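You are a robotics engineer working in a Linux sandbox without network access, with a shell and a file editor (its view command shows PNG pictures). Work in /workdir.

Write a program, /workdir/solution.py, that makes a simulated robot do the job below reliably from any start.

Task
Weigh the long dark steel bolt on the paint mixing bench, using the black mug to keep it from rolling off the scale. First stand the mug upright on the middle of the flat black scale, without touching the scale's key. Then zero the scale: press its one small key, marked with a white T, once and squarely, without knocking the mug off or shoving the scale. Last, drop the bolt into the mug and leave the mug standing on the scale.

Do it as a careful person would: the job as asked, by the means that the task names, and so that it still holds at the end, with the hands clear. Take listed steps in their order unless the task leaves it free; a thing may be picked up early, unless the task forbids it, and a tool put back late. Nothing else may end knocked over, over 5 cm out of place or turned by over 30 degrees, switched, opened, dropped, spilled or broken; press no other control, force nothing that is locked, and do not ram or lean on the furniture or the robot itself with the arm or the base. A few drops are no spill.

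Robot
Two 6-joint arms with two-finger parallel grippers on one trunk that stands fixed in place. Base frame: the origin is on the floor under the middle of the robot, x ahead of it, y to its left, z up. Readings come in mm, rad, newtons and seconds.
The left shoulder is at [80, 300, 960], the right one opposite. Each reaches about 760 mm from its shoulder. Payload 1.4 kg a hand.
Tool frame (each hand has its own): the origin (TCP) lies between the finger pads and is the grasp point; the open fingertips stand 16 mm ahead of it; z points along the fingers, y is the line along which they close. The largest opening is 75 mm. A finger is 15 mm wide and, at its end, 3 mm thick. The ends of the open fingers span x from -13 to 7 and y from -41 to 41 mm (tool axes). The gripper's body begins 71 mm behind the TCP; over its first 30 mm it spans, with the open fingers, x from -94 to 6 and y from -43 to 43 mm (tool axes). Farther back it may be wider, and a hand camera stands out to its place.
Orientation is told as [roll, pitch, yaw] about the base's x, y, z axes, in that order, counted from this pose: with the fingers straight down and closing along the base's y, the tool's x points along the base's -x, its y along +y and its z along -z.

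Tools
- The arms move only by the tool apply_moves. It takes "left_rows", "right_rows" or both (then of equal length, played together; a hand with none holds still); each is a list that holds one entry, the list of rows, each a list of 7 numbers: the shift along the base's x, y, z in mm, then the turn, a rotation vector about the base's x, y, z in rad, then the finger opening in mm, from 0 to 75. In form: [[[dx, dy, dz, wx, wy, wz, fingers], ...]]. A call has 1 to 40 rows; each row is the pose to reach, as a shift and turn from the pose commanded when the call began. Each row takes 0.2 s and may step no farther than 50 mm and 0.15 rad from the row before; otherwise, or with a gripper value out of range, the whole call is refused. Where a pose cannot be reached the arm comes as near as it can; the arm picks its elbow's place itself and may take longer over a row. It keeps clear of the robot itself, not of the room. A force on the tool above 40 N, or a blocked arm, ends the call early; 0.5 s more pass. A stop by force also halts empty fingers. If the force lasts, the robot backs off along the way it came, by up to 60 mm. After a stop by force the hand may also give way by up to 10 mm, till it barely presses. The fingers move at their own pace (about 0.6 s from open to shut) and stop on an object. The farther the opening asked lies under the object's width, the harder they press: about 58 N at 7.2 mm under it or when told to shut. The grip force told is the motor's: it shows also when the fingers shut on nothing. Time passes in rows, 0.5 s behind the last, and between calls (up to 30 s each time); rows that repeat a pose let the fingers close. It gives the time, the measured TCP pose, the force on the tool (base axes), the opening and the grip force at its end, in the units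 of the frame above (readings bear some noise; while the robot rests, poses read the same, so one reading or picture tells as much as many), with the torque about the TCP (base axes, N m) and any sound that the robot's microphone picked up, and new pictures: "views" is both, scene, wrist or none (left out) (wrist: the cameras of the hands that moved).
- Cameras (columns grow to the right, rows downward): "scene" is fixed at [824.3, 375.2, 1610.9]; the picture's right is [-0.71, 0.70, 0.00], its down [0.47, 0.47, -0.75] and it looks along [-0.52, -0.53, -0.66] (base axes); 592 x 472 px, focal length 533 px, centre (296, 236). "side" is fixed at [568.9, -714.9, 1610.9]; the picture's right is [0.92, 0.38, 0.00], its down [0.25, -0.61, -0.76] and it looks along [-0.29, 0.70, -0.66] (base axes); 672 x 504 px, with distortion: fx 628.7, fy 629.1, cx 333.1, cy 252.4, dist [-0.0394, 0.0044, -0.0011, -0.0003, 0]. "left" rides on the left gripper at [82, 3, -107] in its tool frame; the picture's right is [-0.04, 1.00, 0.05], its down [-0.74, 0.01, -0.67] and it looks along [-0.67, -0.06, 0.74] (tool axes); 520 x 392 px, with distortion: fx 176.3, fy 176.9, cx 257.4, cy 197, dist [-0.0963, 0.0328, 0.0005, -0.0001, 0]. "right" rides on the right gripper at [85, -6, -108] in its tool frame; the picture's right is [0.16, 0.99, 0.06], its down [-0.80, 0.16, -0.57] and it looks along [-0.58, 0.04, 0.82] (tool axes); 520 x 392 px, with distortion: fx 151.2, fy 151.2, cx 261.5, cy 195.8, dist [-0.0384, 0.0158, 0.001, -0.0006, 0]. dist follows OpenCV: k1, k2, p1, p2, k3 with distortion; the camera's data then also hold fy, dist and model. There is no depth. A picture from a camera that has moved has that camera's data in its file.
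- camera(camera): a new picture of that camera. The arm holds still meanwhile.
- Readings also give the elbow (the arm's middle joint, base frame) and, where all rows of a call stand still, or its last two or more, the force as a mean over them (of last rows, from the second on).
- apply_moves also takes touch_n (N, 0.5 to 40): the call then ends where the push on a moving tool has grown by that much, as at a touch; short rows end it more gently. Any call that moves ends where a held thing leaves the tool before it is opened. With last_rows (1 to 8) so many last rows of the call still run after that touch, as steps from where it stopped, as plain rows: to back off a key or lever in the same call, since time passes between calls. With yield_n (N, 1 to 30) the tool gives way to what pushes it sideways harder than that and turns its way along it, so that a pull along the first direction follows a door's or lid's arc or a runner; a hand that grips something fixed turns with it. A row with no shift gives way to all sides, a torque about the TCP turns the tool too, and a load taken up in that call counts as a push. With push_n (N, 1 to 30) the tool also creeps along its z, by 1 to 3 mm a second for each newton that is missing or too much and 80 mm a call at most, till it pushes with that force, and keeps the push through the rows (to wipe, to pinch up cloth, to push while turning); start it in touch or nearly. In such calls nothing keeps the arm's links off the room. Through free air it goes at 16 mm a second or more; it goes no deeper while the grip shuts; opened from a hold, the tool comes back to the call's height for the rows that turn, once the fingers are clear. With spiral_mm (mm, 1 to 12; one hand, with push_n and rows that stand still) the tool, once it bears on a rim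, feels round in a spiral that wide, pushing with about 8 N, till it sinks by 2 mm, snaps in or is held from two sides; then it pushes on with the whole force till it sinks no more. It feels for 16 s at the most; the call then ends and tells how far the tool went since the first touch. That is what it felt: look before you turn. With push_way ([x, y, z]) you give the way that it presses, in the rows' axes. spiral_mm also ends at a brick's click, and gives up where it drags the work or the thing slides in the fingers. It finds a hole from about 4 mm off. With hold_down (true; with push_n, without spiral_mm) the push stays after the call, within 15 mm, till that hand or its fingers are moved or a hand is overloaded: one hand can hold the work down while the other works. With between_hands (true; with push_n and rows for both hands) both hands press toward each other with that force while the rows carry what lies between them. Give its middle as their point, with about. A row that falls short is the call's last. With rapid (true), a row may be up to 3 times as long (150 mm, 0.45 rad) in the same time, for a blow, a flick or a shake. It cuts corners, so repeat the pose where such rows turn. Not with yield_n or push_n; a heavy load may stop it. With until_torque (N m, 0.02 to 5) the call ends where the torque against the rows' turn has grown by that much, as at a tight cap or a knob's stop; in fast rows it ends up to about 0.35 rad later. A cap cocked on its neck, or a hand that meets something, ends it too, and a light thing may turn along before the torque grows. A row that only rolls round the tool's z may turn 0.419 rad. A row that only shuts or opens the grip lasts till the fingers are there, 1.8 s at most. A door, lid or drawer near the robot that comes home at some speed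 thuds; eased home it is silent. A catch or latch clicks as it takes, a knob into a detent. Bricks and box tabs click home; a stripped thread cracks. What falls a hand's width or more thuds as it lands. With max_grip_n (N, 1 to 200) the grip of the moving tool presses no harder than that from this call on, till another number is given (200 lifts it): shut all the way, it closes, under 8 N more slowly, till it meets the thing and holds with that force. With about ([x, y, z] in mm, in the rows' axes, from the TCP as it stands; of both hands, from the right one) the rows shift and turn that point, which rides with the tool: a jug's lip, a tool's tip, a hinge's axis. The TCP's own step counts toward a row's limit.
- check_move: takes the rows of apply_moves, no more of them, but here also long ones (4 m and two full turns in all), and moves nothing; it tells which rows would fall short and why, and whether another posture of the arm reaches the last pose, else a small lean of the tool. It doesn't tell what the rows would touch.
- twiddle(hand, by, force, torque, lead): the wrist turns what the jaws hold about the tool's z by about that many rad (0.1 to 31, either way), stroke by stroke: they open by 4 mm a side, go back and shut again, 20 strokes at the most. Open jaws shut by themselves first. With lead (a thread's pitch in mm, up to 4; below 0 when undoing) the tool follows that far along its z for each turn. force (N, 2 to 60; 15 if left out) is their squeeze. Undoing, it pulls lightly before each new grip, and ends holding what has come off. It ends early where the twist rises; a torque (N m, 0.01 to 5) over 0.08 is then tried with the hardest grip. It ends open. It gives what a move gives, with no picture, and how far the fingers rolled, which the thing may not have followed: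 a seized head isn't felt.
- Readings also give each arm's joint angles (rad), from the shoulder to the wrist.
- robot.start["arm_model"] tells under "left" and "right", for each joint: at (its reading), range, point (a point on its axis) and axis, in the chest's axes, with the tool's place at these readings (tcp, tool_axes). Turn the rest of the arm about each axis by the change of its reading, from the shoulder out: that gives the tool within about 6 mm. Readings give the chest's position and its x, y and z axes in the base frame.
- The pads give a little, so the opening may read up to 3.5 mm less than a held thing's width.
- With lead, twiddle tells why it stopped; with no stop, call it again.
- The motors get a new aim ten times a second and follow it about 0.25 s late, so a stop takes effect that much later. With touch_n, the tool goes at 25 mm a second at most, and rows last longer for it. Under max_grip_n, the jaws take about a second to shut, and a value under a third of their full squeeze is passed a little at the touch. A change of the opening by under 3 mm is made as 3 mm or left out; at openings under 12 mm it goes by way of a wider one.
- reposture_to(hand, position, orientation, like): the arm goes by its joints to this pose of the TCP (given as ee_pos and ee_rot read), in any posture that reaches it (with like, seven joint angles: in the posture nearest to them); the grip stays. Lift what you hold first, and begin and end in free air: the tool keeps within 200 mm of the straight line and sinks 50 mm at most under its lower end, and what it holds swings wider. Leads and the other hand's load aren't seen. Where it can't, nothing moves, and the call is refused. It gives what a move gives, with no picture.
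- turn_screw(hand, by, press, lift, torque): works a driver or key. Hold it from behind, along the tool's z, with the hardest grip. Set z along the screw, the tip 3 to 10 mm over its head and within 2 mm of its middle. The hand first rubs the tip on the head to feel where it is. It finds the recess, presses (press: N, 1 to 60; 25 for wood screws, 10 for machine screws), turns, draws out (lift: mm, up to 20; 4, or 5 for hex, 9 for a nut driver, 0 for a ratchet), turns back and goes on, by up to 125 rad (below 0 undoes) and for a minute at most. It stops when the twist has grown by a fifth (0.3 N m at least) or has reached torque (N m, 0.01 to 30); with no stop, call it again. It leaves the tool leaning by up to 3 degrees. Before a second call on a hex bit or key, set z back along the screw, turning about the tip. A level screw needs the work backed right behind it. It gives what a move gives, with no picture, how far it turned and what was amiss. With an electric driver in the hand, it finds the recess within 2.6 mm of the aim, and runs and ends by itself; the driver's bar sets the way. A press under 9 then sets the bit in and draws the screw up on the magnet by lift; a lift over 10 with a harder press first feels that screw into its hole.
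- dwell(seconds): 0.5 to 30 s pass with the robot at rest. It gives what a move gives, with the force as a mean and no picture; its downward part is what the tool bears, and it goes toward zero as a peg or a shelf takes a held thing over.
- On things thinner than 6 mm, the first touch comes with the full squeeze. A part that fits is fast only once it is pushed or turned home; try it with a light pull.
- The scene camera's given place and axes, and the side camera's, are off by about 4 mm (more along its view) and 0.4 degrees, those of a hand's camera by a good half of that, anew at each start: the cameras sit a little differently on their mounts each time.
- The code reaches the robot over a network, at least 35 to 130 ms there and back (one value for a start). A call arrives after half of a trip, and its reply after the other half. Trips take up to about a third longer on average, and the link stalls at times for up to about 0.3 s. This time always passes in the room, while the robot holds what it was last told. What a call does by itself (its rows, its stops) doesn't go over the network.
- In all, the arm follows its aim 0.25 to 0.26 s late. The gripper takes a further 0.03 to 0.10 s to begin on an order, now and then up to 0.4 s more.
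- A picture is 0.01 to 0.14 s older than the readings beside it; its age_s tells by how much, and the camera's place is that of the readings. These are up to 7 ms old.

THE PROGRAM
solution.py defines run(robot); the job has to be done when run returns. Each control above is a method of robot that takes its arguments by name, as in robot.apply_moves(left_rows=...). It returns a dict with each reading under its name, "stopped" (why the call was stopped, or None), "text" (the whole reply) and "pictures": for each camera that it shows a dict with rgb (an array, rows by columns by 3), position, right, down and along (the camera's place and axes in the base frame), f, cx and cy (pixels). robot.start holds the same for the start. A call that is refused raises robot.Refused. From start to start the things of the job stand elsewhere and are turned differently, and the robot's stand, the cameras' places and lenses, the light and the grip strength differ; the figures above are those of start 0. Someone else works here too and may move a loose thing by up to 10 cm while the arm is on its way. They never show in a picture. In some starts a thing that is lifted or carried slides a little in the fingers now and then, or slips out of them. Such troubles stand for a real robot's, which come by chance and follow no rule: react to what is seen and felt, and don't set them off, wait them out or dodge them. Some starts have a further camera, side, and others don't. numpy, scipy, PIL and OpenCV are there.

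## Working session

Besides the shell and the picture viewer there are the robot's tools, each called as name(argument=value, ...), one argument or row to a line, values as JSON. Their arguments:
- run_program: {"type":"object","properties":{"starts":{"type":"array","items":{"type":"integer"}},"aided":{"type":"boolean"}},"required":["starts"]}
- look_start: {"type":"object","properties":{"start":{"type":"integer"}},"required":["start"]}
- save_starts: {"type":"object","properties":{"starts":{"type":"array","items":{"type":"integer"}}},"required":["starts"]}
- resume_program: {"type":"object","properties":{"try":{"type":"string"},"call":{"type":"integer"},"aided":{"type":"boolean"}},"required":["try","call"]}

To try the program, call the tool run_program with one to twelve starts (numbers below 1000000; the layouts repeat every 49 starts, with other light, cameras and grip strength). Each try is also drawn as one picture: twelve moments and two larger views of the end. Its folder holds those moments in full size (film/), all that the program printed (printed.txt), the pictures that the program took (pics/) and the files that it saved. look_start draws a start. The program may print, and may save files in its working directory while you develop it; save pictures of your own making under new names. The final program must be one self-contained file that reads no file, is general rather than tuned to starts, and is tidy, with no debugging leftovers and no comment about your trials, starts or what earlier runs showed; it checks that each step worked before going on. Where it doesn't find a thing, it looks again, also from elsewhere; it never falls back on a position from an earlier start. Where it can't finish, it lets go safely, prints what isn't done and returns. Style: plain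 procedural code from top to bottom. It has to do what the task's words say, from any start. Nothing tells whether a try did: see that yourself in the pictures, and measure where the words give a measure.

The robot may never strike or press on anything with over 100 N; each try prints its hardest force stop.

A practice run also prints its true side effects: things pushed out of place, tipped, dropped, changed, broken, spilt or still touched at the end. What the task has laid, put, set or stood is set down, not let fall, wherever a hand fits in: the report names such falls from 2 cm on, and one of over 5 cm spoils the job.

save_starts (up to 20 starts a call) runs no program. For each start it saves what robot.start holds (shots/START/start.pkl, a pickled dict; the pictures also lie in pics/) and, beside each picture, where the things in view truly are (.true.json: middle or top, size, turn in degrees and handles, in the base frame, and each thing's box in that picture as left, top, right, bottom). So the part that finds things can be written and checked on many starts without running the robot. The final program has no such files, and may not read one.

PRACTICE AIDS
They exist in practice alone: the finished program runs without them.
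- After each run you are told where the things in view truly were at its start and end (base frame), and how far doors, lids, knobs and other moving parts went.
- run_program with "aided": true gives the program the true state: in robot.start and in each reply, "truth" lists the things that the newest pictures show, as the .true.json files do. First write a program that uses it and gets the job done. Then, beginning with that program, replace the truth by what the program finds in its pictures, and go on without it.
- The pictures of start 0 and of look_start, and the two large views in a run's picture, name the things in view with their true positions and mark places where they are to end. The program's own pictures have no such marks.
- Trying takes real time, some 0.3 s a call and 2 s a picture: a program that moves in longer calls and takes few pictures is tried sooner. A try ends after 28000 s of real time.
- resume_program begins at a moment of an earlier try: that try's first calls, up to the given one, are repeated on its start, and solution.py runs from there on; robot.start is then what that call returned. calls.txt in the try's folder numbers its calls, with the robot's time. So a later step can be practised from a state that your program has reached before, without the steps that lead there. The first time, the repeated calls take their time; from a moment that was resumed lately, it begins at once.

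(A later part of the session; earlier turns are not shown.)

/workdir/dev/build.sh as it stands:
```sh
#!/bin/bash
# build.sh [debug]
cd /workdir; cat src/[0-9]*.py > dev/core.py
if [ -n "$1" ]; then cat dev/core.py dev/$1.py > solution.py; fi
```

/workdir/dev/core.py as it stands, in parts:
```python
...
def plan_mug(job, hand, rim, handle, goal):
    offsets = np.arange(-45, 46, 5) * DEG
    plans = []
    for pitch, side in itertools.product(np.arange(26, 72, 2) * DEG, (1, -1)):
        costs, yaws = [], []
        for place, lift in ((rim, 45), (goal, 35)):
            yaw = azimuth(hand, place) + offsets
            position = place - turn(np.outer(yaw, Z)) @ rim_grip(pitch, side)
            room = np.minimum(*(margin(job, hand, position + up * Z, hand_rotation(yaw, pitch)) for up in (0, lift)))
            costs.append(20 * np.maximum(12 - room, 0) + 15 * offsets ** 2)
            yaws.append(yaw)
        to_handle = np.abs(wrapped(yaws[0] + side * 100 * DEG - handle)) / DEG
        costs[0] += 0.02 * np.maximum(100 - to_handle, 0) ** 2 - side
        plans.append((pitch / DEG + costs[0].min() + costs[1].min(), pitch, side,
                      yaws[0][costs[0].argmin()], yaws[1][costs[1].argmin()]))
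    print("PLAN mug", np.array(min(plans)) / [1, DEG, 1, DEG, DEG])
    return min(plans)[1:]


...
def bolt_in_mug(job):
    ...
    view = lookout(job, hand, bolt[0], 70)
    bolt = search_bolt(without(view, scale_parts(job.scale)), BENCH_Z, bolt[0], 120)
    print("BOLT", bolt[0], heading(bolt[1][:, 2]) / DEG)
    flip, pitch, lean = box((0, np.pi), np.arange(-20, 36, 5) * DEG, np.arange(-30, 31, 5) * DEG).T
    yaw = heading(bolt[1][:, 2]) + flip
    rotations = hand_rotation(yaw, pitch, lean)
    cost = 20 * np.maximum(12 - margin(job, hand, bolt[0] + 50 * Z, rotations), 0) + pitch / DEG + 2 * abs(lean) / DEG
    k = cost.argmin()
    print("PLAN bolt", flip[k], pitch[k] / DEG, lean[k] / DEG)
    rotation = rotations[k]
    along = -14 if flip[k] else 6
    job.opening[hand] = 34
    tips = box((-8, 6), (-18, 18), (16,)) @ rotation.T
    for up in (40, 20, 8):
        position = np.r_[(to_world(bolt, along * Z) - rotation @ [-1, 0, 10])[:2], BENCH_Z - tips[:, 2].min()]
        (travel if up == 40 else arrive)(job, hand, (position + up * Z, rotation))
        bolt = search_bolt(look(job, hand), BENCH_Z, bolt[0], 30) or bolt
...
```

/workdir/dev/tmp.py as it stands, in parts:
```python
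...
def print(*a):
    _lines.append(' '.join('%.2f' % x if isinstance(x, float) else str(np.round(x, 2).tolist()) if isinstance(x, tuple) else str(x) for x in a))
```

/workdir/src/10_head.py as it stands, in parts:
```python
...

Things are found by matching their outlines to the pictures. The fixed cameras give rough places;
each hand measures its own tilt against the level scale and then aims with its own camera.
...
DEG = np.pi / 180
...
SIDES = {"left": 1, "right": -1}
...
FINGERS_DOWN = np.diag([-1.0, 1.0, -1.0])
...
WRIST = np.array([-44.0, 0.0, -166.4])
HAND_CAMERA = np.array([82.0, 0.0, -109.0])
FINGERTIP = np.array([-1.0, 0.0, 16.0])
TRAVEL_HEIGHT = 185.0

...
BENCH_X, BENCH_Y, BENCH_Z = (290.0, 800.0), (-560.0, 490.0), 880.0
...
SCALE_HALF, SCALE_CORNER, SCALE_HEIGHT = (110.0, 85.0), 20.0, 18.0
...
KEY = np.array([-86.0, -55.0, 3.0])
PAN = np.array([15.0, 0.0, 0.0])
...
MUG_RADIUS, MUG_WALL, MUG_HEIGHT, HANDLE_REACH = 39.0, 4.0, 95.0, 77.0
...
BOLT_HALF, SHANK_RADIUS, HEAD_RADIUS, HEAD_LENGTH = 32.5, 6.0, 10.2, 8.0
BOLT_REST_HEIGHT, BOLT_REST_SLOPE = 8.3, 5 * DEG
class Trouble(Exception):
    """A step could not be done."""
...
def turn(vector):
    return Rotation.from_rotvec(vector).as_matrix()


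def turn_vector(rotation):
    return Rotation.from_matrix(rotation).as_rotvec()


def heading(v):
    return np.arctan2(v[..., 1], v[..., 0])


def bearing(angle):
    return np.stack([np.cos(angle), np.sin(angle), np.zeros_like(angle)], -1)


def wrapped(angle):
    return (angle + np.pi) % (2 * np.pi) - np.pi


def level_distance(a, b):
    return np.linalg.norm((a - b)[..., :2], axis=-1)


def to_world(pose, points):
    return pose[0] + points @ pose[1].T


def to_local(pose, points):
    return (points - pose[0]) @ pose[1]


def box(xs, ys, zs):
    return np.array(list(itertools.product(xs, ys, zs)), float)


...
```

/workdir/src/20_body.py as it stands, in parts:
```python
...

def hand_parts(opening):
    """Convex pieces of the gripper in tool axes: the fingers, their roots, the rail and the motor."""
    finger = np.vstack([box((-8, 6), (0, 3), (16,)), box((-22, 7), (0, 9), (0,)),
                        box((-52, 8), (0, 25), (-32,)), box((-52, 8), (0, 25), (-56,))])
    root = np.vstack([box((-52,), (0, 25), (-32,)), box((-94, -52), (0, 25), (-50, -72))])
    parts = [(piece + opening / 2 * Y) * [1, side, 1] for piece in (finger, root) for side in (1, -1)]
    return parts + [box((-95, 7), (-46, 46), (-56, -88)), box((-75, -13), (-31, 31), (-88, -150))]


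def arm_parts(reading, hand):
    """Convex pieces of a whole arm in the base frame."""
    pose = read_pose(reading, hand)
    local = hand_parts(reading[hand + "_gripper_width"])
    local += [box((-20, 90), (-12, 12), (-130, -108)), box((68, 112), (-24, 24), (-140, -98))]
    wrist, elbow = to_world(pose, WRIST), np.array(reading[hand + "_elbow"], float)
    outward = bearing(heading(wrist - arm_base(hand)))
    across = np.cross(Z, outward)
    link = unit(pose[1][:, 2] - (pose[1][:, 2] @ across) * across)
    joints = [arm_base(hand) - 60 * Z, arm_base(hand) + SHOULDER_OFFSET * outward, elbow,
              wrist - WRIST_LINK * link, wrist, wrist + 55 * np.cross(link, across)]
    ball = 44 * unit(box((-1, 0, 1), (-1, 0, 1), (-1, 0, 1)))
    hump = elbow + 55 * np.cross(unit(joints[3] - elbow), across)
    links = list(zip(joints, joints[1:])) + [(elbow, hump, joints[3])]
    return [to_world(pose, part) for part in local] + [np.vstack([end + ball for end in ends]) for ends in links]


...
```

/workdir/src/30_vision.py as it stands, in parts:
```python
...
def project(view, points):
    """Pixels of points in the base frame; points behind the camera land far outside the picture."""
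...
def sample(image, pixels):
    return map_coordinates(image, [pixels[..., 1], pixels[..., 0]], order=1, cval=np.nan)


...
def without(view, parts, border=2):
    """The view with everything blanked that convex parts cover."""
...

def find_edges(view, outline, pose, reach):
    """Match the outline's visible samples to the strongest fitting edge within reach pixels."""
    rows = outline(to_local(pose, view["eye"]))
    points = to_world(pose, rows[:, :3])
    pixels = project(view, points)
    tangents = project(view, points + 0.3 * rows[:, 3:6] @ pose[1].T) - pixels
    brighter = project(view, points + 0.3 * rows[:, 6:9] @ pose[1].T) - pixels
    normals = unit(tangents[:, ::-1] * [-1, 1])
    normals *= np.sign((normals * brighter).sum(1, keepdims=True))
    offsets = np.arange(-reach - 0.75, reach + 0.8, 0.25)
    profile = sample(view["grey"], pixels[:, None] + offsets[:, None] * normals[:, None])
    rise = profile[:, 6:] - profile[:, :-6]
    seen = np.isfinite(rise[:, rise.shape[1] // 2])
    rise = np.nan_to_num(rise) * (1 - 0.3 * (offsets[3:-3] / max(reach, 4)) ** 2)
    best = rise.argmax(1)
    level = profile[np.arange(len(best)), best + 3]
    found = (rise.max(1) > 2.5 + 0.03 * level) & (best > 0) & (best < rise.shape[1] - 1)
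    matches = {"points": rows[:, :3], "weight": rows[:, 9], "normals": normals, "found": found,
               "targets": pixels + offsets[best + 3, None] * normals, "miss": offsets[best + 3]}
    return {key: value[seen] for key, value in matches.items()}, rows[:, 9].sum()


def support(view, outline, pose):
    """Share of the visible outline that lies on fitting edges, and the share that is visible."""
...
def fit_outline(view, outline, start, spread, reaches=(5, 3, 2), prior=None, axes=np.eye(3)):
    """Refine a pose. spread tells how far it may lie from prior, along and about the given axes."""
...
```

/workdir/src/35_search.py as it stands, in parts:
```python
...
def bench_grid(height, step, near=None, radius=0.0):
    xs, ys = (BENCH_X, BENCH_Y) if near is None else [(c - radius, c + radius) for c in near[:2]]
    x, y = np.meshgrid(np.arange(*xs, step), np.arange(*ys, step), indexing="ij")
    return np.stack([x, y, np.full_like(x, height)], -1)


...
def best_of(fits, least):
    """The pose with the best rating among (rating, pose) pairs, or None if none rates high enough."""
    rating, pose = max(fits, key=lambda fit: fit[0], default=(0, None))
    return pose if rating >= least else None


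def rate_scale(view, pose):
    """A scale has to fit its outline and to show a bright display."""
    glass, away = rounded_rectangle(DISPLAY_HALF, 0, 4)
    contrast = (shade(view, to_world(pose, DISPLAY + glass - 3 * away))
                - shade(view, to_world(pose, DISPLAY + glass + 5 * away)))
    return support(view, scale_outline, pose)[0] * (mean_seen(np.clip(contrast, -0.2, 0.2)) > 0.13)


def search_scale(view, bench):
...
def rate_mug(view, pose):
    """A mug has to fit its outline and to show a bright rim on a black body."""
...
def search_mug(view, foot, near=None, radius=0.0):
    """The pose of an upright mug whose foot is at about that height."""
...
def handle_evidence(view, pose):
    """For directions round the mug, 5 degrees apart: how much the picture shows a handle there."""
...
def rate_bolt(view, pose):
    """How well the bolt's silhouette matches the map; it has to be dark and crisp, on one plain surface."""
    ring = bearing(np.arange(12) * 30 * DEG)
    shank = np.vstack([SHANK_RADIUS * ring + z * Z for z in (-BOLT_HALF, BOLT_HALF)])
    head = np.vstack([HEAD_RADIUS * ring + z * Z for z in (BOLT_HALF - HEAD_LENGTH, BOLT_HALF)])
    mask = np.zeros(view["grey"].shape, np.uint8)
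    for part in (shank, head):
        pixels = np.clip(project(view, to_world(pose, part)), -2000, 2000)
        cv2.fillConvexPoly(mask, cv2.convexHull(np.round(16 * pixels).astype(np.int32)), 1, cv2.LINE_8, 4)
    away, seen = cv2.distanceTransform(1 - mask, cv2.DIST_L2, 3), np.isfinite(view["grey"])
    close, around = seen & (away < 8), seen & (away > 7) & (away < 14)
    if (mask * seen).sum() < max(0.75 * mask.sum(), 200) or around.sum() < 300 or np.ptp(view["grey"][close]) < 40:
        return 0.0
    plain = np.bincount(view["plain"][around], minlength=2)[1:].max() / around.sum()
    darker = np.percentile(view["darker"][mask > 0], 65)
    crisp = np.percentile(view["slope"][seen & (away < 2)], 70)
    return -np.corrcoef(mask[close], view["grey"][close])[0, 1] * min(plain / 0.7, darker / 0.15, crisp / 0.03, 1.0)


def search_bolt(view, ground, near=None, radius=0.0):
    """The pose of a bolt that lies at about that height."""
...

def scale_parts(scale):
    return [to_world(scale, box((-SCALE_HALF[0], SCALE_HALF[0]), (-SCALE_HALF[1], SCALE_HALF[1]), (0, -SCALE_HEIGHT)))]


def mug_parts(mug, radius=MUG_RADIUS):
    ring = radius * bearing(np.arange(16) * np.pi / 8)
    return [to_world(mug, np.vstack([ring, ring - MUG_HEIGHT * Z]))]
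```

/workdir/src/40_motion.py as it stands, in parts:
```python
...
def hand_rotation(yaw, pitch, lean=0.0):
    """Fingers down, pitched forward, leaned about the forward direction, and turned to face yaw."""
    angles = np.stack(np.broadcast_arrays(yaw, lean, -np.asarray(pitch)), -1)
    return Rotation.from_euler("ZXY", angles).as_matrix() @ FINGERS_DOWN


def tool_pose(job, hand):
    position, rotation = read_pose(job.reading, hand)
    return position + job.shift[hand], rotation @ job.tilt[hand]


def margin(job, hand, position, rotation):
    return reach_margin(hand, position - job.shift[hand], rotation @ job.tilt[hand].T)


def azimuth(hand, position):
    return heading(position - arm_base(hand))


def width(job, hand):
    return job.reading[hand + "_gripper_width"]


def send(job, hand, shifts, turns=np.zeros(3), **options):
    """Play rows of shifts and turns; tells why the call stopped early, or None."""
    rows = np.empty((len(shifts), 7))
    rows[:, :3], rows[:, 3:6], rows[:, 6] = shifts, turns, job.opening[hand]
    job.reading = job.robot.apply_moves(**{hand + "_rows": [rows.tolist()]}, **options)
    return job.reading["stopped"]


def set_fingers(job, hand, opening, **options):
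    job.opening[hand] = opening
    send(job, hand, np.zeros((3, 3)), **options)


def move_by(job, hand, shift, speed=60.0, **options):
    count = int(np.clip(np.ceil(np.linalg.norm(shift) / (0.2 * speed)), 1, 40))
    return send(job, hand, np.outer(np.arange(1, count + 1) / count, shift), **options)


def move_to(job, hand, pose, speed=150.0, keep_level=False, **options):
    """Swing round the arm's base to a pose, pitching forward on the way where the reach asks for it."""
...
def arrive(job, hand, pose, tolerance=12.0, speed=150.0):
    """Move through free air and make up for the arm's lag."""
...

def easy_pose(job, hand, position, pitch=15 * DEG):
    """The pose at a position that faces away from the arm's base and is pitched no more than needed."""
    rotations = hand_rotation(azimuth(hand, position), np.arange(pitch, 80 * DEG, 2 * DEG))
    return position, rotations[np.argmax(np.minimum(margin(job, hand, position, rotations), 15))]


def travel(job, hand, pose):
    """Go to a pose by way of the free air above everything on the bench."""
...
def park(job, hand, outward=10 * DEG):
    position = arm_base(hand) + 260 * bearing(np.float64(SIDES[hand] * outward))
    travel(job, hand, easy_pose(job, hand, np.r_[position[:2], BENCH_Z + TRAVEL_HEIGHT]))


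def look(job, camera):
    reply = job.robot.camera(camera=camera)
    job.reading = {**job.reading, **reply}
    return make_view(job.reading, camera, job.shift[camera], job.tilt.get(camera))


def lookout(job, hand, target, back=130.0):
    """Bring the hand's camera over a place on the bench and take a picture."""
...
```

```bash
cd /workdir/src; python3 - <<'EOF'
s=open('20_body.py').read()
i=s.index('def hand_parts'); j=s.index('def arm_parts')
s=s[:i]+'''def finger_section(z):
    """Corners of a finger's cross-section at a tool z, with its inner face at y = 0."""
    front, thickness = (np.interp(z, FINGER_Z, profile) for profile in (FINGER_FRONT, FINGER_THICKNESS))
    return box((front, FINGER_REAR), (0, thickness), (z,))


def hand_parts(opening):
    """Convex pieces of the gripper in tool axes: slices of the fingers, the rail and the motor."""
    levels = np.linspace(FINGER_Z[0], FINGER_Z[-1], 19)
    parts = [(np.vstack([finger_section(a), finger_section(b)]) + opening / 2 * Y) * [1, side, 1]
             for a, b in zip(levels, levels[1:]) for side in (1, -1)]
    return parts + [box((-95, -44, 7), (-46, 0, 46), (-56, -88)), box((-75, -13), (-31, 0, 31), (-88, -120, -150))]


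def camera_parts():
    return [box((10, 45, 80), (-8, 8), (-128, -110)), box((70, 110), (-22, 0, 22), (-138, -100))]


def hand_points(opening):
    return np.unique(np.vstack(hand_parts(opening) + camera_parts()), axis=0)


'''+s[j:]
s=s.replace('''    local = hand_parts(reading[hand + "_gripper_width"])
    local += [box((-20, 90), (-12, 12), (-130, -108)), box((68, 112), (-24, 24), (-140, -98))]
''','''    local = hand_parts(reading[hand + "_gripper_width"]) + camera_parts()
''')
open('20_body.py','w').write(s)
s=open('10_head.py').read()
s=s.replace('HAND_CAMERA = np.array([82.0, 0.0, -109.0])\n','').replace('TRAVEL_HEIGHT = 185.0','''FINGER_Z, FINGER_REAR = (-56, -45, -30, 0, 16), 6.0
FINGER_FRONT, FINGER_THICKNESS = (-94, -80, -52, -22, -8), (24, 21, 16, 6.5, 3)
TRAVEL_HEIGHT = 185.0''')
open('10_head.py','w').write(s)
s=open('35_search.py').read()
s=s.replace('''    ring = bearing(np.arange(12) * 30 * DEG)
    shank = np.vstack([SHANK_RADIUS * ring + z * Z for z in (-BOLT_HALF, BOLT_HALF)])
    head = np.vstack([HEAD_RADIUS * ring + z * Z for z in (BOLT_HALF - HEAD_LENGTH, BOLT_HALF)])
''','').replace("for part in (shank, head):","for part in bolt_parts():")
i=s.index('def scale_parts')
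s=s[:i]+'''def red_obstacles(views):
    """Columns (x, y, radius, top) where every picture that shows the place shows something tall and red."""
    grid = bench_grid(BENCH_Z, 10.0, np.array([550.0, 100.0]), 520).reshape(-1, 3)
    votes = []
    for view in views:
        colour = cv2.blur(view["rgb"] + 12, (5, 5)) / (np.median(view["rgb"][::8, ::8], (0, 1)) + 12)
        red = cv2.morphologyEx((colour[..., 0] > 1.2 * colour[..., 1]).astype(np.uint8), cv2.MORPH_CLOSE, np.ones((7, 7)))
        red = cv2.dilate(cv2.morphologyEx(red, cv2.MORPH_OPEN, np.ones((7, 7))), np.ones((9, 9)))
        votes += [sample(red + 0 * view["grey"], project(view, grid + height * Z)) for height in (15, 45, 75)]
    taken = (np.nansum(votes, 0) >= 2) & (np.nansum(1 - np.array(votes), 0) < 0.5)
    return np.c_[grid[taken, :2], np.tile([8.0, BENCH_Z + 118], (taken.sum(), 1))]


'''
open('35_search.py','w').write(s)
s=open('30_vision.py').read()
s=s.replace('''def find_edges(''','''def scale_parts(scale):
    return [to_world(scale, box((-1, 1), (-1, 1), (0, -1)) * [*SCALE_HALF, SCALE_HEIGHT])]


def cylinder_points(radius, heights):
    return np.vstack([radius * bearing(np.arange(12) * 30 * DEG) + height * Z for height in heights])


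def mug_parts(mug):
    return [to_world(mug, cylinder_points(MUG_RADIUS + 3, (2, -MUG_HEIGHT))),
            to_world(mug, box((MUG_RADIUS, HANDLE_REACH), (-14, 14), (-6, -84)))]


def bolt_parts():
    return [cylinder_points(SHANK_RADIUS, np.linspace(-BOLT_HALF, BOLT_HALF, 9)),
            cylinder_points(HEAD_RADIUS, (BOLT_HALF - HEAD_LENGTH, BOLT_HALF))]


def find_edges(''')
open('30_vision.py','w').write(s)
s=open('40_motion.py').read()
s=s.replace('''def easy_pose(''','''def lower(job, hand, goal, beyond=0.0, step=2.5):
    """Sink in small steps to the goal, or at most beyond it; tells "there", "touch" or "click".

    The joints' friction hides light touches from the force reading, so a touch is taken to be
    where the soft arm stops following its command.
    """
    heights = [tool_pose(job, hand)[0][2]]
    for _ in range(60):
        gap = goal - tool_pose(job, hand)[0]
        if gap[2] > beyond - 1.5:
            return "there"
        started = heights[0] - heights[-1] > 2.0
        if len(heights) > (3 if started else 6) and heights[-4] - heights[-1] < 0.6 * step:
            return "touch"
        moving = len(heights) < 2 or heights[-2] - heights[-1] > 0.5 * step
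        sideways = np.clip(0.5 * gap[:2], -2, 2) * moving
        send(job, hand, np.array([[*sideways, -(np.clip(-gap[2] / 3, step, 8) if moving else step)]]))
        if "click" in str(job.reading.get("heard")):
            return "click"
        heights.append(tool_pose(job, hand)[0][2])
    return "touch"


def lift(job, hand, height, speed=60.0):
    """Rise by a height, making up for the way that the soft arm has been pressed or loaded."""
    goal = tool_pose(job, hand)[0][2] + height
    for _ in range(3):
        gap = goal - tool_pose(job, hand)[0][2]
        if gap < 4 or move_by(job, hand, gap * Z, speed):
            break


def easy_pose(''')
open('40_motion.py','w').write(s)
EOF
cat > 45_plan.py <<'EOF'
# ---------------------------------------------------------------- choosing poses

def reach_cost(job, hand, positions, rotations, headroom):
    """Grows where a pose, or the one headroom above it, nears the end of the arm's reach."""
    room = np.minimum(*(margin(job, hand, positions + up * Z, rotations) for up in (0, headroom)))
    return 0.3 * np.maximum(25 - room, 0) + 20 * np.maximum(8 - room, 0)


def clash_cost(positions, rotations, opening, obstacles):
    """Grows where the hand, at a pose or on its way down to it, nears columns (x, y, radius, top)."""
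    points = positions[:, None] + np.einsum("nij,pj->npi", rotations, hand_points(opening))
    gap = np.full(points.shape[:2], np.inf)
    for x, y, radius, top in obstacles:
        gap = np.minimum(gap, np.maximum(np.hypot(points[..., 0] - x, points[..., 1] - y) - radius, points[..., 2] - top))
    return 0.15 * np.maximum(25 - gap.min(1), 0) ** 2


def mug_columns(mug):
    return np.array([[*mug[0][:2], MUG_RADIUS, mug[0][2]],
                     [*to_world(mug, (HANDLE_REACH - 18) * X)[:2], 18, mug[0][2] - 5]])


def rim_grasp(rim, yaw, pitch, side):
    """The tool pose that holds the wall on the left (1) or right (-1) of a mug, the fingers' width centred on it."""
    depth = np.interp(pitch, [35 * DEG, 65 * DEG], [32, 22])
    sin, cos = np.sin(pitch), np.cos(pitch)
    tip_width = FINGER_REAR - FINGER_FRONT[-1]
    taper = np.arctan2(FINGER_FRONT[-1] - FINGER_FRONT[-3], FINGER_Z[-1] - FINGER_Z[-3])
    tip = FINGERTIP[2] * sin - FINGER_REAR * cos
    rear = tip - depth * np.tan(pitch)
    front = tip + tip_width * cos + (depth - tip_width * sin) * np.tan(taper - pitch)
    to_rim = [(rear + front) / 2, -side * (MUG_RADIUS - MUG_WALL), depth - FINGER_REAR * sin - FINGERTIP[2] * cos]
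    return rim - turn(np.multiply.outer(yaw, Z)) @ to_rim, hand_rotation(yaw, pitch)


def plan_mug(job, hand, mug, goal):
    """One pitch and side that serve at both ends of the carry, with a yaw for each end."""
    offsets = np.arange(-45, 46, 5) * DEG
    plans = []
    for pitch, side in itertools.product(np.arange(26, 72, 2) * DEG, (1, -1)):
        take, put = (azimuth(hand, rim) + offsets for rim in (mug[0], goal))
        from_handle = np.abs(wrapped(take + side * 100 * DEG - heading(mug[1][:, 0]))) / DEG
        take_cost = (reach_cost(job, hand, *rim_grasp(mug[0], take, pitch, side), 50) + 15 * offsets ** 2
                     + 0.02 * np.maximum(100 - from_handle, 0) ** 2)
        put_cost = reach_cost(job, hand, *rim_grasp(goal, put, pitch, side), 35) + 15 * offsets ** 2
        plans.append(SimpleNamespace(cost=pitch / DEG - side + take_cost.min() + put_cost.min(), pitch=pitch, side=side,
                                     take_yaw=take[take_cost.argmin()], put_yaw=put[put_cost.argmin()]))
    return min(plans, key=lambda plan: plan.cost)


def plan_press(job, hand, key, mug):
    """The most upright rotation that reaches the key and keeps clear of the mug."""
    offset, pitch, lean = (box(range(-90, 91, 10), range(0, 50, 3), range(-12, 13, 6)) * DEG).T
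    rotations = hand_rotation(azimuth(hand, key) + offset, pitch, lean)
    positions = key - rotations @ FINGERTIP
    cost = (reach_cost(job, hand, positions, rotations, 45) + clash_cost(positions, rotations, 0, mug_columns(mug))
            + (pitch + 1.5 * np.abs(lean)) / DEG + 4 * offset ** 2)
    return rotations[cost.argmin()]


def bolt_grasp(bolt, flip, pitch, lean, along):
    """The tool pose whose fingertips stand on the ground on both sides of a point along the bolt."""
    yaw = heading(bolt[1][:, 2]) + flip
    rotation, down = hand_rotation(yaw, pitch, lean), hand_rotation(yaw, 0 * pitch, lean)[..., 2]
    position = bolt[0] + np.multiply.outer(along, bolt[1][:, 2]) - rotation @ FINGERTIP
    corners = box((FINGER_FRONT[-1], FINGER_REAR), (-8, 8), (FINGERTIP[2],))
    above = position[..., 2] + (rotation[..., 2, :] @ corners.T).min(-1) - (bolt[0][2] - BOLT_REST_HEIGHT)
    return position - (above / down[..., 2])[..., None] * down, rotation


def bolt_depths(held, pitches):
    """For each pitch: how far the held bolt's middle can go below the rim, and how far forward of the mug's axis."""
    points = np.vstack([hand_points(RELEASE_OPENING), to_world(held, np.vstack(bolt_parts()))]) - held[0]
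    forward = np.arange(-8, 9, 2.0)
    points = np.einsum("nij,pj->npi", hand_rotation(0.0, pitches), points)[:, None] + forward[:, None, None] * X
    radius = np.hypot(points[..., 0], points[..., 1])
    over_rim = (radius > MUG_RADIUS - MUG_WALL - 6) & (radius < HANDLE_REACH + 10)
    depth = np.where(over_rim, points[..., 2] - 4, points[..., 2] + MUG_HEIGHT - 20).min(-1)
    return depth.max(1), forward[(depth - 0.05 * np.abs(forward)).argmax(1)]


def plan_release(job, hand, mug, held):
    """The pose that holds the bolt deepest in the mug with the fingers clear of its wall, and its cost."""
    pitches, offsets = np.arange(20, 71, 5) * DEG, np.arange(-30, 31, 10) * DEG
    depth, forward = (np.repeat(value, len(offsets)) for value in bolt_depths(held, pitches))
    pitch, offset, _ = box(pitches, offsets, (0,)).T
    yaw = azimuth(hand, mug[0]) + offset
    rotations = hand_rotation(yaw, pitch)
    positions = mug[0] + forward[:, None] * bearing(yaw) - np.outer(depth, Z) - rotations @ held[0]
    cost = reach_cost(job, hand, positions, rotations, 55) - depth + 10 * offset ** 2 + 0.1 * pitch / DEG
    return (positions[cost.argmin()], rotations[cost.argmin()]), cost.min()


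def plan_bolt(job, hand, bolt, mug, obstacles):
    """The grasp (flip, pitch, lean, along) that is within reach, is clear, and lets the bolt deep into the mug."""
    leans = np.arange(-35, 36, 5) * DEG
    obstacles = obstacles[level_distance(obstacles[:, :3], bolt[0]) < 220]
    plans = []
    for flip, pitch in itertools.product((0, np.pi), np.arange(-15, 41, 5) * DEG):
        holds = []
        for along in range(-16, 14, 4):
            tool = bolt_grasp(bolt, flip, pitch, 0.0, along)
            held = to_local(tool, bolt[0]), tool[1].T @ bolt[1]
            head = to_world(held, bolt_parts()[1] * [0.8, 0.8, 1])
            free = np.maximum(np.interp(head[:, 2], FINGER_Z, FINGER_FRONT) - head[:, 0], head[:, 0] - FINGER_REAR)
            if free.min() > 5:
                holds.append((plan_release(job, hand, mug, held)[1], along))
        if holds:
            release_cost, along = min(holds)
            positions, rotations = bolt_grasp(bolt, flip, pitch + 0 * leans, leans, along + 0 * leans)
            body = np.vstack(camera_parts() + hand_parts(BOLT_OPENING)[:2])
            body_height = positions[:, 2] + (rotations[:, 2] @ body.T).min(1) - (bolt[0][2] - BOLT_REST_HEIGHT)
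            cost = (release_cost + reach_cost(job, hand, positions, rotations, 40) + 0.05 * (leans / DEG) ** 2
                    + clash_cost(positions, rotations, BOLT_OPENING, obstacles)
                    + 0.1 * np.maximum(28 - body_height, 0) ** 2)
            plans.append((cost.min(), (flip, pitch, leans[cost.argmin()], along)))
    return min(plans)


EOF
sed -i 's/^BOLT_REST_HEIGHT, .*/&\n\n# Finger openings.\nMUG_OPENING, BOLT_OPENING, RELEASE_OPENING = 38.0, 36.0, 23.0/' 10_head.py
cat > 50_task.py <<'EOF'
# ---------------------------------------------------------------- finding things

def fixed_views(job):
    for camera in job.fixed:
        yield look(job, camera)


def all_views(job):
    """Pictures of the bench from more and more places: fixed cameras, with the arms elsewhere, and the hands."""
    yield from fixed_views(job)
    for outward in (10 * DEG, 50 * DEG, -20 * DEG):
        for hand in SIDES:
            park(job, hand, outward)
        yield from fixed_views(job)
    for hand, side in SIDES.items():
        if job.scale is not None:
            calibrate(job, hand)
        for x, y in ((480, 40), (640, 40), (640, 280), (480, 280)):
            yield lookout(job, hand, np.array([x, side * y, BENCH_Z]))
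        park(job, hand)


def first_found(views, search):
    return next((pose for pose in map(search, views) if pose is not None), None)


def find(job, name, search):
    pose = first_found(all_views(job), search)
    if pose is None:
        raise Trouble(f"the {name} is not to be seen")
    return pose


def find_scale(job):
    position, rotation = find(job, "scale", lambda view: search_scale(view, BENCH_Z))
    job.scale = np.r_[position[:2], BENCH_Z + SCALE_HEIGHT], turn(heading(rotation[:, 0]) * Z)


def calibrate(job, hand):
    """Measure, once, how a hand truly lies against its readings, from its picture of the scale."""
    if hand in job.calibrated:
        return
    job.calibrated.add(hand)
    for back in (150, 190, 120, 230):
        view = lookout(job, hand, job.scale[0], back)
        seen = search_scale(view, BENCH_Z)
        if seen is not None and level_distance(seen[0], job.scale[0]) < 60:
            position, rotation = tool_pose(job, hand)
            fix = job.scale[1] @ seen[1].T
            job.tilt[hand] = job.tilt[hand] @ rotation.T @ fix @ rotation
            job.shift[hand] += job.scale[0] - (position + fix @ (seen[0] - position))
            print("CAL", hand, job.shift[hand], turn_vector(job.tilt[hand]) / DEG, rate_scale(view, seen))  #D
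            return
        park(job, hand)
        job.scale = first_found(fixed_views(job), lambda view: search_scale(view, BENCH_Z)) or job.scale
    raise Trouble(f"the {hand} hand's camera does not see the scale")


def follow_scale(view, scale):
    """The scale close to where it was, in a hand's picture, or None."""
    pose = fit_outline(view, scale_outline, scale, (5, 5, 5, 0.015, 0.015, 0.02), (10, 6, 4, 2))
    print("SCALE", pose[0], turn_vector(pose[1]) / DEG, rate_scale(view, pose))  #D
    return pose if rate_scale(view, pose) > 0.6 else None


def with_handle(job, view, rim):
    """An upright mug's pose, turned to where the pictures of it at this place show its handle."""
    if level_distance(rim, job.handle_place) > 25:
        job.handle_votes *= 0.25
    job.handle_place = rim
    job.handle_votes += handle_evidence(view, (rim, np.eye(3)))
    smooth = sum(np.roll(job.handle_votes, shift) * (4 - abs(shift)) for shift in range(-3, 4))
    return rim, turn(np.argmax(smooth) * 5 * DEG * Z)


def over_scale(job, point, border=0.0):
    return np.all(np.abs(to_local(job.scale, point)[:2]) < np.add(SCALE_HALF, border))


def standing_mug(job, view):
    """The mug, standing on the bench or on the scale, or None."""
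    for raised_by in (0, SCALE_HEIGHT):
        mug = search_mug(view, BENCH_Z + raised_by)
        if mug is not None and over_scale(job, mug[0]) == bool(raised_by):
            return with_handle(job, view, mug[0])
    return None


def follow_mug(job, view, mug):
    """The standing mug in a hand's picture: close to where it was, else anywhere, else None."""
    spread = (8, 8, 6, 0.015, 0.015, 1e-4)
    poses = [fit_outline(view, mug_outline, mug, spread, reaches) for reaches in ((20, 12, 7, 4, 2), (7, 4, 2))]
    pose = best_of([(rate_mug(view, pose), pose) for pose in poses], 0.62)
    print("MUG", [(np.round(p[0], 1).tolist(), round(float(rate_mug(view, p)), 2)) for p in poses])  #D
    return standing_mug(job, view) if pose is None else with_handle(job, view, pose[0])


def lying_bolt_in(job, view, mug, near=None, radius=0.0):
    return search_bolt(without(view, scale_parts(job.scale) + mug_parts(mug)), BENCH_Z, near, radius)


# ---------------------------------------------------------------- the mug

def is_holding(job, hand):
    return job.opening[hand] == 0 and width(job, hand) > 0.8


def in_hand(job, hand, pose):
    tool = tool_pose(job, hand)
    return to_local(tool, pose[0]), tool[1].T @ pose[1]


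def carried(job, hand, held):
    tool = tool_pose(job, hand)
    return to_world(tool, held[0]), tool[1] @ held[1]


def mug_goal(job):
    return to_world(job.scale, PAN) + MUG_HEIGHT * Z


def mug_at_fingers(job, hand, held):
    """The mug's pose in the hand as the hand's camera shows it, or None."""
    view = look(job, hand)
    poses = [fit_outline(view, mug_outline, carried(job, hand, held), (4, 4, 4, 0.05, 0.05, 1e-4), reaches)
             for reaches in ((25, 14, 8, 4, 2), (8, 4, 2))]
    pose = best_of([(support(view, mug_outline, pose)[0], pose) for pose in poses], 0.45)
    print("HELD", [(np.round(p[0], 1).tolist(), np.round(p[1][:2, 2] / DEG, 1).tolist(), round(float(support(view, mug_outline, p)[0]), 2)) for p in poses], pose and in_hand(job, hand, pose)[0])  #D
    return pose and in_hand(job, hand, pose)


def take_mug(job, hand, mug):
    """Grip the mug by its wall; gives the plan and the mug's pose in the hand, or None."""
    job.opening[hand] = MUG_OPENING
    for _ in range(4):
        plan = plan_mug(job, hand, mug, mug_goal(job))
        print("PLAN mug", plan.cost, plan.pitch / DEG, plan.side, plan.take_yaw / DEG, plan.put_yaw / DEG, "handle", heading(mug[1][:, 0]) / DEG)  #D
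        planned = mug
        for back, up in ((25, 80), (5, 52)):
            position, rotation = rim_grasp(mug[0], plan.take_yaw, plan.pitch, plan.side)
            arrive(job, hand, (position + up * Z - back * bearing(plan.take_yaw), rotation), 8)
            mug = follow_mug(job, look(job, hand), mug)
            if mug is None:
                return None
            if level_distance(mug[0], planned[0]) > 20 or mug[1][:, 0] @ planned[1][:, 0] < 0.85:
                break
        else:
            position, _ = rim_grasp(mug[0], plan.take_yaw, plan.pitch, plan.side)
            move_to(job, hand, (position + 38 * Z, rotation), 60)
            held = lower(job, hand, position) == "there" and mug_at_fingers(job, hand, in_hand(job, hand, mug))
            if held and level_distance(carried(job, hand, held)[0], mug[0]) < 10:
                set_fingers(job, hand, 0)
                if is_holding(job, hand) and width(job, hand) < 20:
                    return plan, held
            let_go(job, hand)
            return None
    return None


def let_go(job, hand):
    """Open the fingers and draw them up out of the mug."""
    set_fingers(job, hand, MUG_OPENING)
    rotation = tool_pose(job, hand)[1]
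    move_by(job, hand, 40 * Z - 12 * rotation[:, 2] * [1, 1, 0])
    move_by(job, hand, 25 * Z - 25 * rotation[:, 2] * [1, 1, 0])


def carry_mug(job, hand, plan, held):
    """Carry the mug low over the scale's middle and set it down; ends early if it slips out."""
    lift(job, hand, mug_goal(job)[2] + 16 - carried(job, hand, held)[0][2])
    if not is_holding(job, hand):
        return
    held = mug_at_fingers(job, hand, held) or held
    rotation = hand_rotation(plan.put_yaw, plan.pitch)
    for up, speed in ((20, 120), (12, 40)):
        move_to(job, hand, (mug_goal(job) + (up - MUG_HEIGHT) * Z - rotation @ to_world(held, -MUG_HEIGHT * Z), rotation), speed, True)
        if not is_holding(job, hand):
            return
        held = mug_at_fingers(job, hand, held) or held
    print("SET", lower(job, hand, mug_goal(job) - MUG_HEIGHT * Z - rotation @ to_world(held, -MUG_HEIGHT * Z), 20), carried(job, hand, held)[0] - mug_goal(job))


def stand_mug_on_scale(job):
    hand = "right"
    mug = None
    for _ in range(7):
        if mug is None:
            mug = find(job, "mug", lambda view: standing_mug(job, view))
        mug = follow_mug(job, lookout(job, hand, mug[0], 50), mug)
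        if mug is None:
            continue
        if level_distance(mug[0], mug_goal(job)) < 14:
            return mug
        taken = take_mug(job, hand, mug)
        mug = None
        if taken:
            carry_mug(job, hand, *taken)
            rim, rotation = carried(job, hand, taken[1])
            mug = np.r_[rim[:2], BENCH_Z + MUG_HEIGHT + SCALE_HEIGHT * over_scale(job, rim)], turn(heading(rotation[:, 0]) * Z)
            let_go(job, hand)
    raise Trouble("the mug could not be gripped and carried")


# ---------------------------------------------------------------- the key

def zero_scale(job, mug):
    hand = "right"
    job.opening[hand] = 0
    key = to_world(job.scale, KEY)
    rotation = plan_press(job, hand, key, mug)
    print("PLAN press", Rotation.from_matrix(rotation @ FINGERS_DOWN).as_euler("ZXY") / DEG)  #D
    tip = rotation @ (FINGERTIP + 3 * X)
    travel(job, hand, (key + 40 * Z - tip, rotation))
    scale = job.scale
    for up in (24, 16):
        scale = follow_scale(without(look(job, hand), mug_parts(mug)), scale)
        key = to_world(scale, KEY)
        move_to(job, hand, (key + up * Z - tip, rotation), 40)
    print("PRESS", lower(job, hand, key - tip, 12), tool_pose(job, hand)[0] + tip - key)
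    look(job, hand)
    move_by(job, hand, -4 * Z)
    lift(job, hand, 30)
    look(job, hand)
    job.robot.dwell(seconds=2)
    look(job, hand)


# ---------------------------------------------------------------- the bolt

def take_bolt(job, hand, bolt, grasp, mug):
    job.opening[hand] = BOLT_OPENING
    for up in (45, 22):
        position, rotation = bolt_grasp(bolt, *grasp)
        (travel if up > 40 else arrive)(job, hand, (position + up * Z, rotation))
        seen = lying_bolt_in(job, look(job, hand), mug, bolt[0], 40)
        print("BOLT", seen and seen[0], seen and heading(seen[1][:, 2]) / DEG)  #D
        if seen is None or level_distance(seen[0], bolt[0]) > 20 or seen[1][:, 2] @ bolt[1][:, 2] < 0.94:
            return None
        bolt = seen
    position, rotation = bolt_grasp(bolt, *grasp)
    move_to(job, hand, (position + 18 * Z, rotation), 40)
    print("DOWN", lower(job, hand, position, 15), tool_pose(job, hand)[0] - position)
    look(job, hand)
    set_fingers(job, hand, 0)
    held = to_local((position, rotation), bolt[0]), rotation.T @ bolt[1]
    lift(job, hand, 25)
    look(job, hand)
    return held if is_holding(job, hand) else None


def put_bolt_in_mug(job, mug):
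    for _ in range(5):
        for hand in SIDES:
            park(job, hand)
        views = list(fixed_views(job))
        obstacles = np.vstack([red_obstacles(views), mug_columns(mug)])
        bolt = first_found(views, lambda view: lying_bolt_in(job, view, mug)) or find(job, "bolt", lambda view: lying_bolt_in(job, view, mug))
        hand = min(SIDES, key=lambda hand: plan_bolt(job, hand, bolt, mug, obstacles)[0])
        bolt = lying_bolt_in(job, lookout(job, hand, bolt[0], 50), mug, bolt[0], 120)
        if bolt is None:
            continue
        cost, grasp = plan_bolt(job, hand, bolt, mug, obstacles)
        print("PLAN bolt", hand, bolt[0], cost, np.array(grasp) / [DEG, DEG, DEG, 1])  #D
        held = take_bolt(job, hand, bolt, grasp, mug)
        if held is None:
            continue
        for back, up in ((30, 30), (0, 14)):
            (position, rotation), cost = plan_release(job, hand, mug, held)
            lowest = to_world((position, rotation), to_world(held, np.vstack(bolt_parts())))[:, 2].min()
            print("PLAN release", cost, Rotation.from_matrix(rotation @ FINGERS_DOWN).as_euler("ZXY") / DEG, lowest - mug[0][2])  #D
            hover = position + (mug[0][2] + up - lowest) * Z - back * bearing(azimuth(hand, position)), rotation
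            (travel if back else arrive)(job, hand, hover)
            view = without(look(job, hand), [to_world(carried(job, hand, held), part) for part in bolt_parts()], 4)
            mug = follow_mug(job, view, mug) or mug
        if not is_holding(job, hand):
            continue
        (position, rotation), cost = plan_release(job, hand, mug, held)
        move_to(job, hand, (np.r_[position[:2], tool_pose(job, hand)[0][2] - 5], rotation), 40)
        print("IN", lower(job, hand, position), tool_pose(job, hand)[0] - position)
        look(job, hand)
        look(job, "scene")
        set_fingers(job, hand, RELEASE_OPENING)
        lift(job, hand, 40)
        lookout(job, hand, mug[0], 110)
        park(job, hand)
        look(job, "scene")
        return


def run(robot):
    job = SimpleNamespace(robot=robot, reading=robot.start, scale=None, calibrated=set(),
                          handle_votes=np.zeros(72), handle_place=np.zeros(3),
                          fixed=[camera for camera in robot.start["pictures"] if camera not in SIDES],
                          shift={camera: np.zeros(3) for camera in robot.start["pictures"]},
                          tilt={hand: np.eye(3) for hand in SIDES}, opening={hand: 40.0 for hand in SIDES})
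    for hand in SIDES:
        park(job, hand)
    find_scale(job)
    calibrate(job, "left")
    park(job, "left")
    calibrate(job, "right")
    mug = stand_mug_on_scale(job)
    zero_scale(job, mug)
    put_bolt_in_mug(job, mug)
EOF
cd ../dev; ./build.sh dbg; cat > tr.sh <<'EOF'
#!/bin/bash
# tr.sh RUN [all]: compact trace
for r in $1; do f=$(ls -d /workdir/runs/${r}_*); echo "== $f"
if [ -z "$2" ]; then grep -E '^[A-Z]|stopped|heard|reach|^  ' $f/trace.txt; else sed -n "/^ #$2 /,/^ #$3 /p" $f/trace.txt; fi | sed 's/  */ /g; s/\[ /[/g' | cut -c1-${W:-260}; done
EOF
chmod +x tr.sh
```

```text
(no output)
```

run_program(
  starts=[19],
  aided=true,
)

```text
start 19: the program ran to its end; ended at 180 s after 141 calls; force stops 0; side effects: none; picture: runs/006_start19/film.png
truly, at the start (base frame, mm): mug middle [546.0, -238.0, 937.0], turned 65.0 degrees; kitchen scale pan top [525.0, 39.0, 908.0], turned -87.0 degrees; kitchen scale tare button middle [424.0, -22.0, 909.0], slid to -0.0 (shut 0.0, open 2.0); twelve mm long bolt middle [414.0, 248.0, 898.0], turned 16.0 degrees; spray gun cup middle [390.0, 432.0, 947.0], turned -99.0 degrees; stirring stick middle [491.0, -424.0, 894.0], turned -75.0 degrees; grommet middle [423.0, 339.0, 719.0], turned -114.0 degrees; mixing bench middle drawer middle [455.0, 375.0, 750.0], slid to 59.1 (shut 0.0, open 336.0); mixing bench right drawer middle [546.0, -244.0, 750.0], slid to 0.0 (shut 0.0, open 336.0); dull hub cap middle [366.0, 483.0, 726.0], turned -83.0 degrees; kitchen scale middle [507.0, 38.0, 899.0], turned -87.0 degrees; spray gun cup middle [530.0, 439.0, 947.0], turned -100.0 degrees; engine enamel tin middle [392.0, 578.0, 939.0], turned -101.0 degrees; mixing cup middle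 [666.0, -332.0, 945.0], turned -145.0 degrees; dull hub cap middle [358.0, 616.0, 726.0], turned -83.0 degrees
truly, at the end (base frame, mm): mug middle [531.0, 62.0, 955.0], turned 80.0 degrees; kitchen scale pan top [525.0, 39.0, 908.0], turned -87.0 degrees; kitchen scale tare button middle [424.0, -22.0, 909.0], slid to -0.0 (shut 0.0, open 2.0); twelve mm long bolt middle [529.0, 61.0, 948.0], turned -141.0 degrees; spray gun cup middle [390.0, 432.0, 947.0], turned -99.0 degrees; stirring stick middle [491.0, -424.0, 894.0], turned -75.0 degrees; spray gun cup middle [530.0, 439.0, 947.0], turned -100.0 degrees; engine enamel tin middle [392.0, 578.0, 939.0], turned -101.0 degrees; mixing bench middle drawer middle [455.0, 375.0, 750.0], slid to 59.1 (shut 0.0, open 336.0); mixing cup middle [666.0, -332.0, 945.0], turned -145.0 degrees; kitchen scale middle [507.0, 38.0, 899.0], turned -87.0 degrees; gun washer start button middle [622.0, 584.0, 960.0], slid to -0.0 (shut 0.0, open 4.0); mixing bench right drawer middle [546.0, -244.0, 750.0], slid to 0.0 (shut 0.0, open 336.0); engine enamel tin middle [374.0, 724.0, 939.0], turned -79.0 degrees
truly, parts that move: kitchen scale tare button slides from 0 (shut) to 2 (open) mm: -0 at the start, -0 to 2 on the way, -0 at the end; mixing bench middle drawer slides from 0 (shut) to 336 (open) mm: 59.1 at the start, 59.1 to 59.1 on the way, 59.1 at the end; mixing bench right drawer slides from 0 (shut) to 336 (open) mm: 0 at the start, 0 to 0 on the way, 0 at the end; gun washer start button slides from 0 (shut) to 4 (open) mm: -0 at the start, -0 to -0 on the way, -0 at the end
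```

```bash
cd /workdir; dev/tr.sh 006; grep camera runs/006*/trace.txt | tr -d '\n' | sed 's/camera //g'
```

```text
== /workdir/runs/006_start19
CAL left [-12.1 14. -9.1] [-1. 1.3 0.1] 0.85
CAL right [-10.6 0.7 -9.4] [1.3 1.5 -2.2] 0.86
MUG [([533.1, -254.3, 974.4], 0.87), ([533.0, -254.3, 974.6], 0.86)]
PLAN mug 45.46 44.00 -1 5.51 27.42 handle 65.00
MUG [([533.6, -248.5, 979.9], 0.0), ([531.0, -250.8, 974.5], 0.0)]
PLAN mug 45.46 44.00 -1 8.72 27.42 handle 60.00
MUG [([569.3, -219.3, 980.0], 0.89), ([569.3, -219.4, 980.0], 0.89)]
MUG [([568.4, -219.9, 980.6], 0.89), ([568.5, -219.9, 980.6], 0.89)]
HELD [([566.3, -220.2, 982.9], [-1.4, 1.3], 0.76), ([566.4, -220.1, 982.9], [-1.5, 1.3], 0.76)] [-7.3 34.8 -13.2]
 #32 t44 r 2 cmd [0. 0. 20.6] got [9.9 -0.4 32.7] at [586.5 -256.6 1015.7] F [0. 0.6 0.9] g 0.00 0.00 stopped in row 2 (right hand): the held thing left the tool; the commanded pose is now the measured one
MUG [([562.3, -234.4, 976.0], 0.85), ([562.3, -234.3, 975.9], 0.88)]
PLAN mug 45.46 44.00 -1 7.46 27.42 handle 60.00
MUG [([560.4, -237.0, 980.9], 0.87), ([560.4, -237.1, 981.0], 0.87)]
MUG [([559.5, -237.5, 980.6], 0.84), ([559.4, -237.5, 980.6], 0.87)]
HELD [([557.5, -236.5, 982.7], [-0.4, 2.1], 0.84), ([557.3, -236.6, 982.8], [-0.5, 2.1], 0.86)] [-8.7 36.4 -14.2]
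HELD [([551.0, -237.5, 1007.0], [2.3, 2.5], 0.85), ([551.1, -237.5, 1007.0], [2.3, 2.6], 0.85)] [-10. 35.9 -12.9]
HELD [([511.5, 41.4, 1009.4], [-2.1, 2.5], 0.86), ([511.5, 41.4, 1009.4], [-2.0, 2.5], 0.86)] [-10.2 36.6 -12.6]
HELD [([509.5, 48.4, 1003.8], [-1.8, 1.9], 0.86), ([509.5, 48.4, 1003.7], [-1.7, 1.9], 0.86)] [-10. 36.6 -11.9]
SET touch [-0.4 5.6 10.5]
MUG [([515.8, 51.4, 998.9], 0.79), ([516.2, 51.7, 998.7], 0.79)]
PLAN press [-31.1 6. 0. ]
SCALE [496.6 45.1 898.9] [1.5 1.1 3.2] 0.91
SCALE [496.6 45.5 898.1] [2. 1.2 3.3] 0.90
 #81 t96 r 1 cmd [-0.3 0. -2.5] got [-0.1 -0.1 -3.2] at [425.9 -17.7 928.1] F [7.9 4.1 3.5] g 0.00 0.00 heard:click
PRESS click [0.5 -0.1 1.9]
PLAN bolt left [402.8 258.6 888.3] -4.07 [180. 10. 0. -16.]
BOLT [404.3 259.5 888.3] -72.25
BOLT [405.5 260.9 888.3] -71.30
DOWN touch [0.8 0.1 0.3]
PLAN release -9.05 [-28.6 0. -65. ] -47.01
MUG [([514.5, 54.2, 1001.8], 0.79), ([514.5, 54.1, 1001.7], 0.76)]
PLAN release -9.05 [-28.4 0. -65. ] -47.01
MUG [([513.6, 55.6, 1002.7], 0.8), ([513.6, 55.6, 1002.7], 0.8)]
IN there [0.1 -0.4 1.3]
 #5 scene #7 left #10 right #11 scene #13 right #15 right #18 right #20 right #29 right #38 right #40 right #43 right #53 right #57 right #59 right #61 right #72 right #75 right #77 right #82 right #85 right #87 right #91 scene #92 side #94 left #97 left #99 left #109 left #113 left #117 left #119 left #131 left #132 scene #139 left #141 scene
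```

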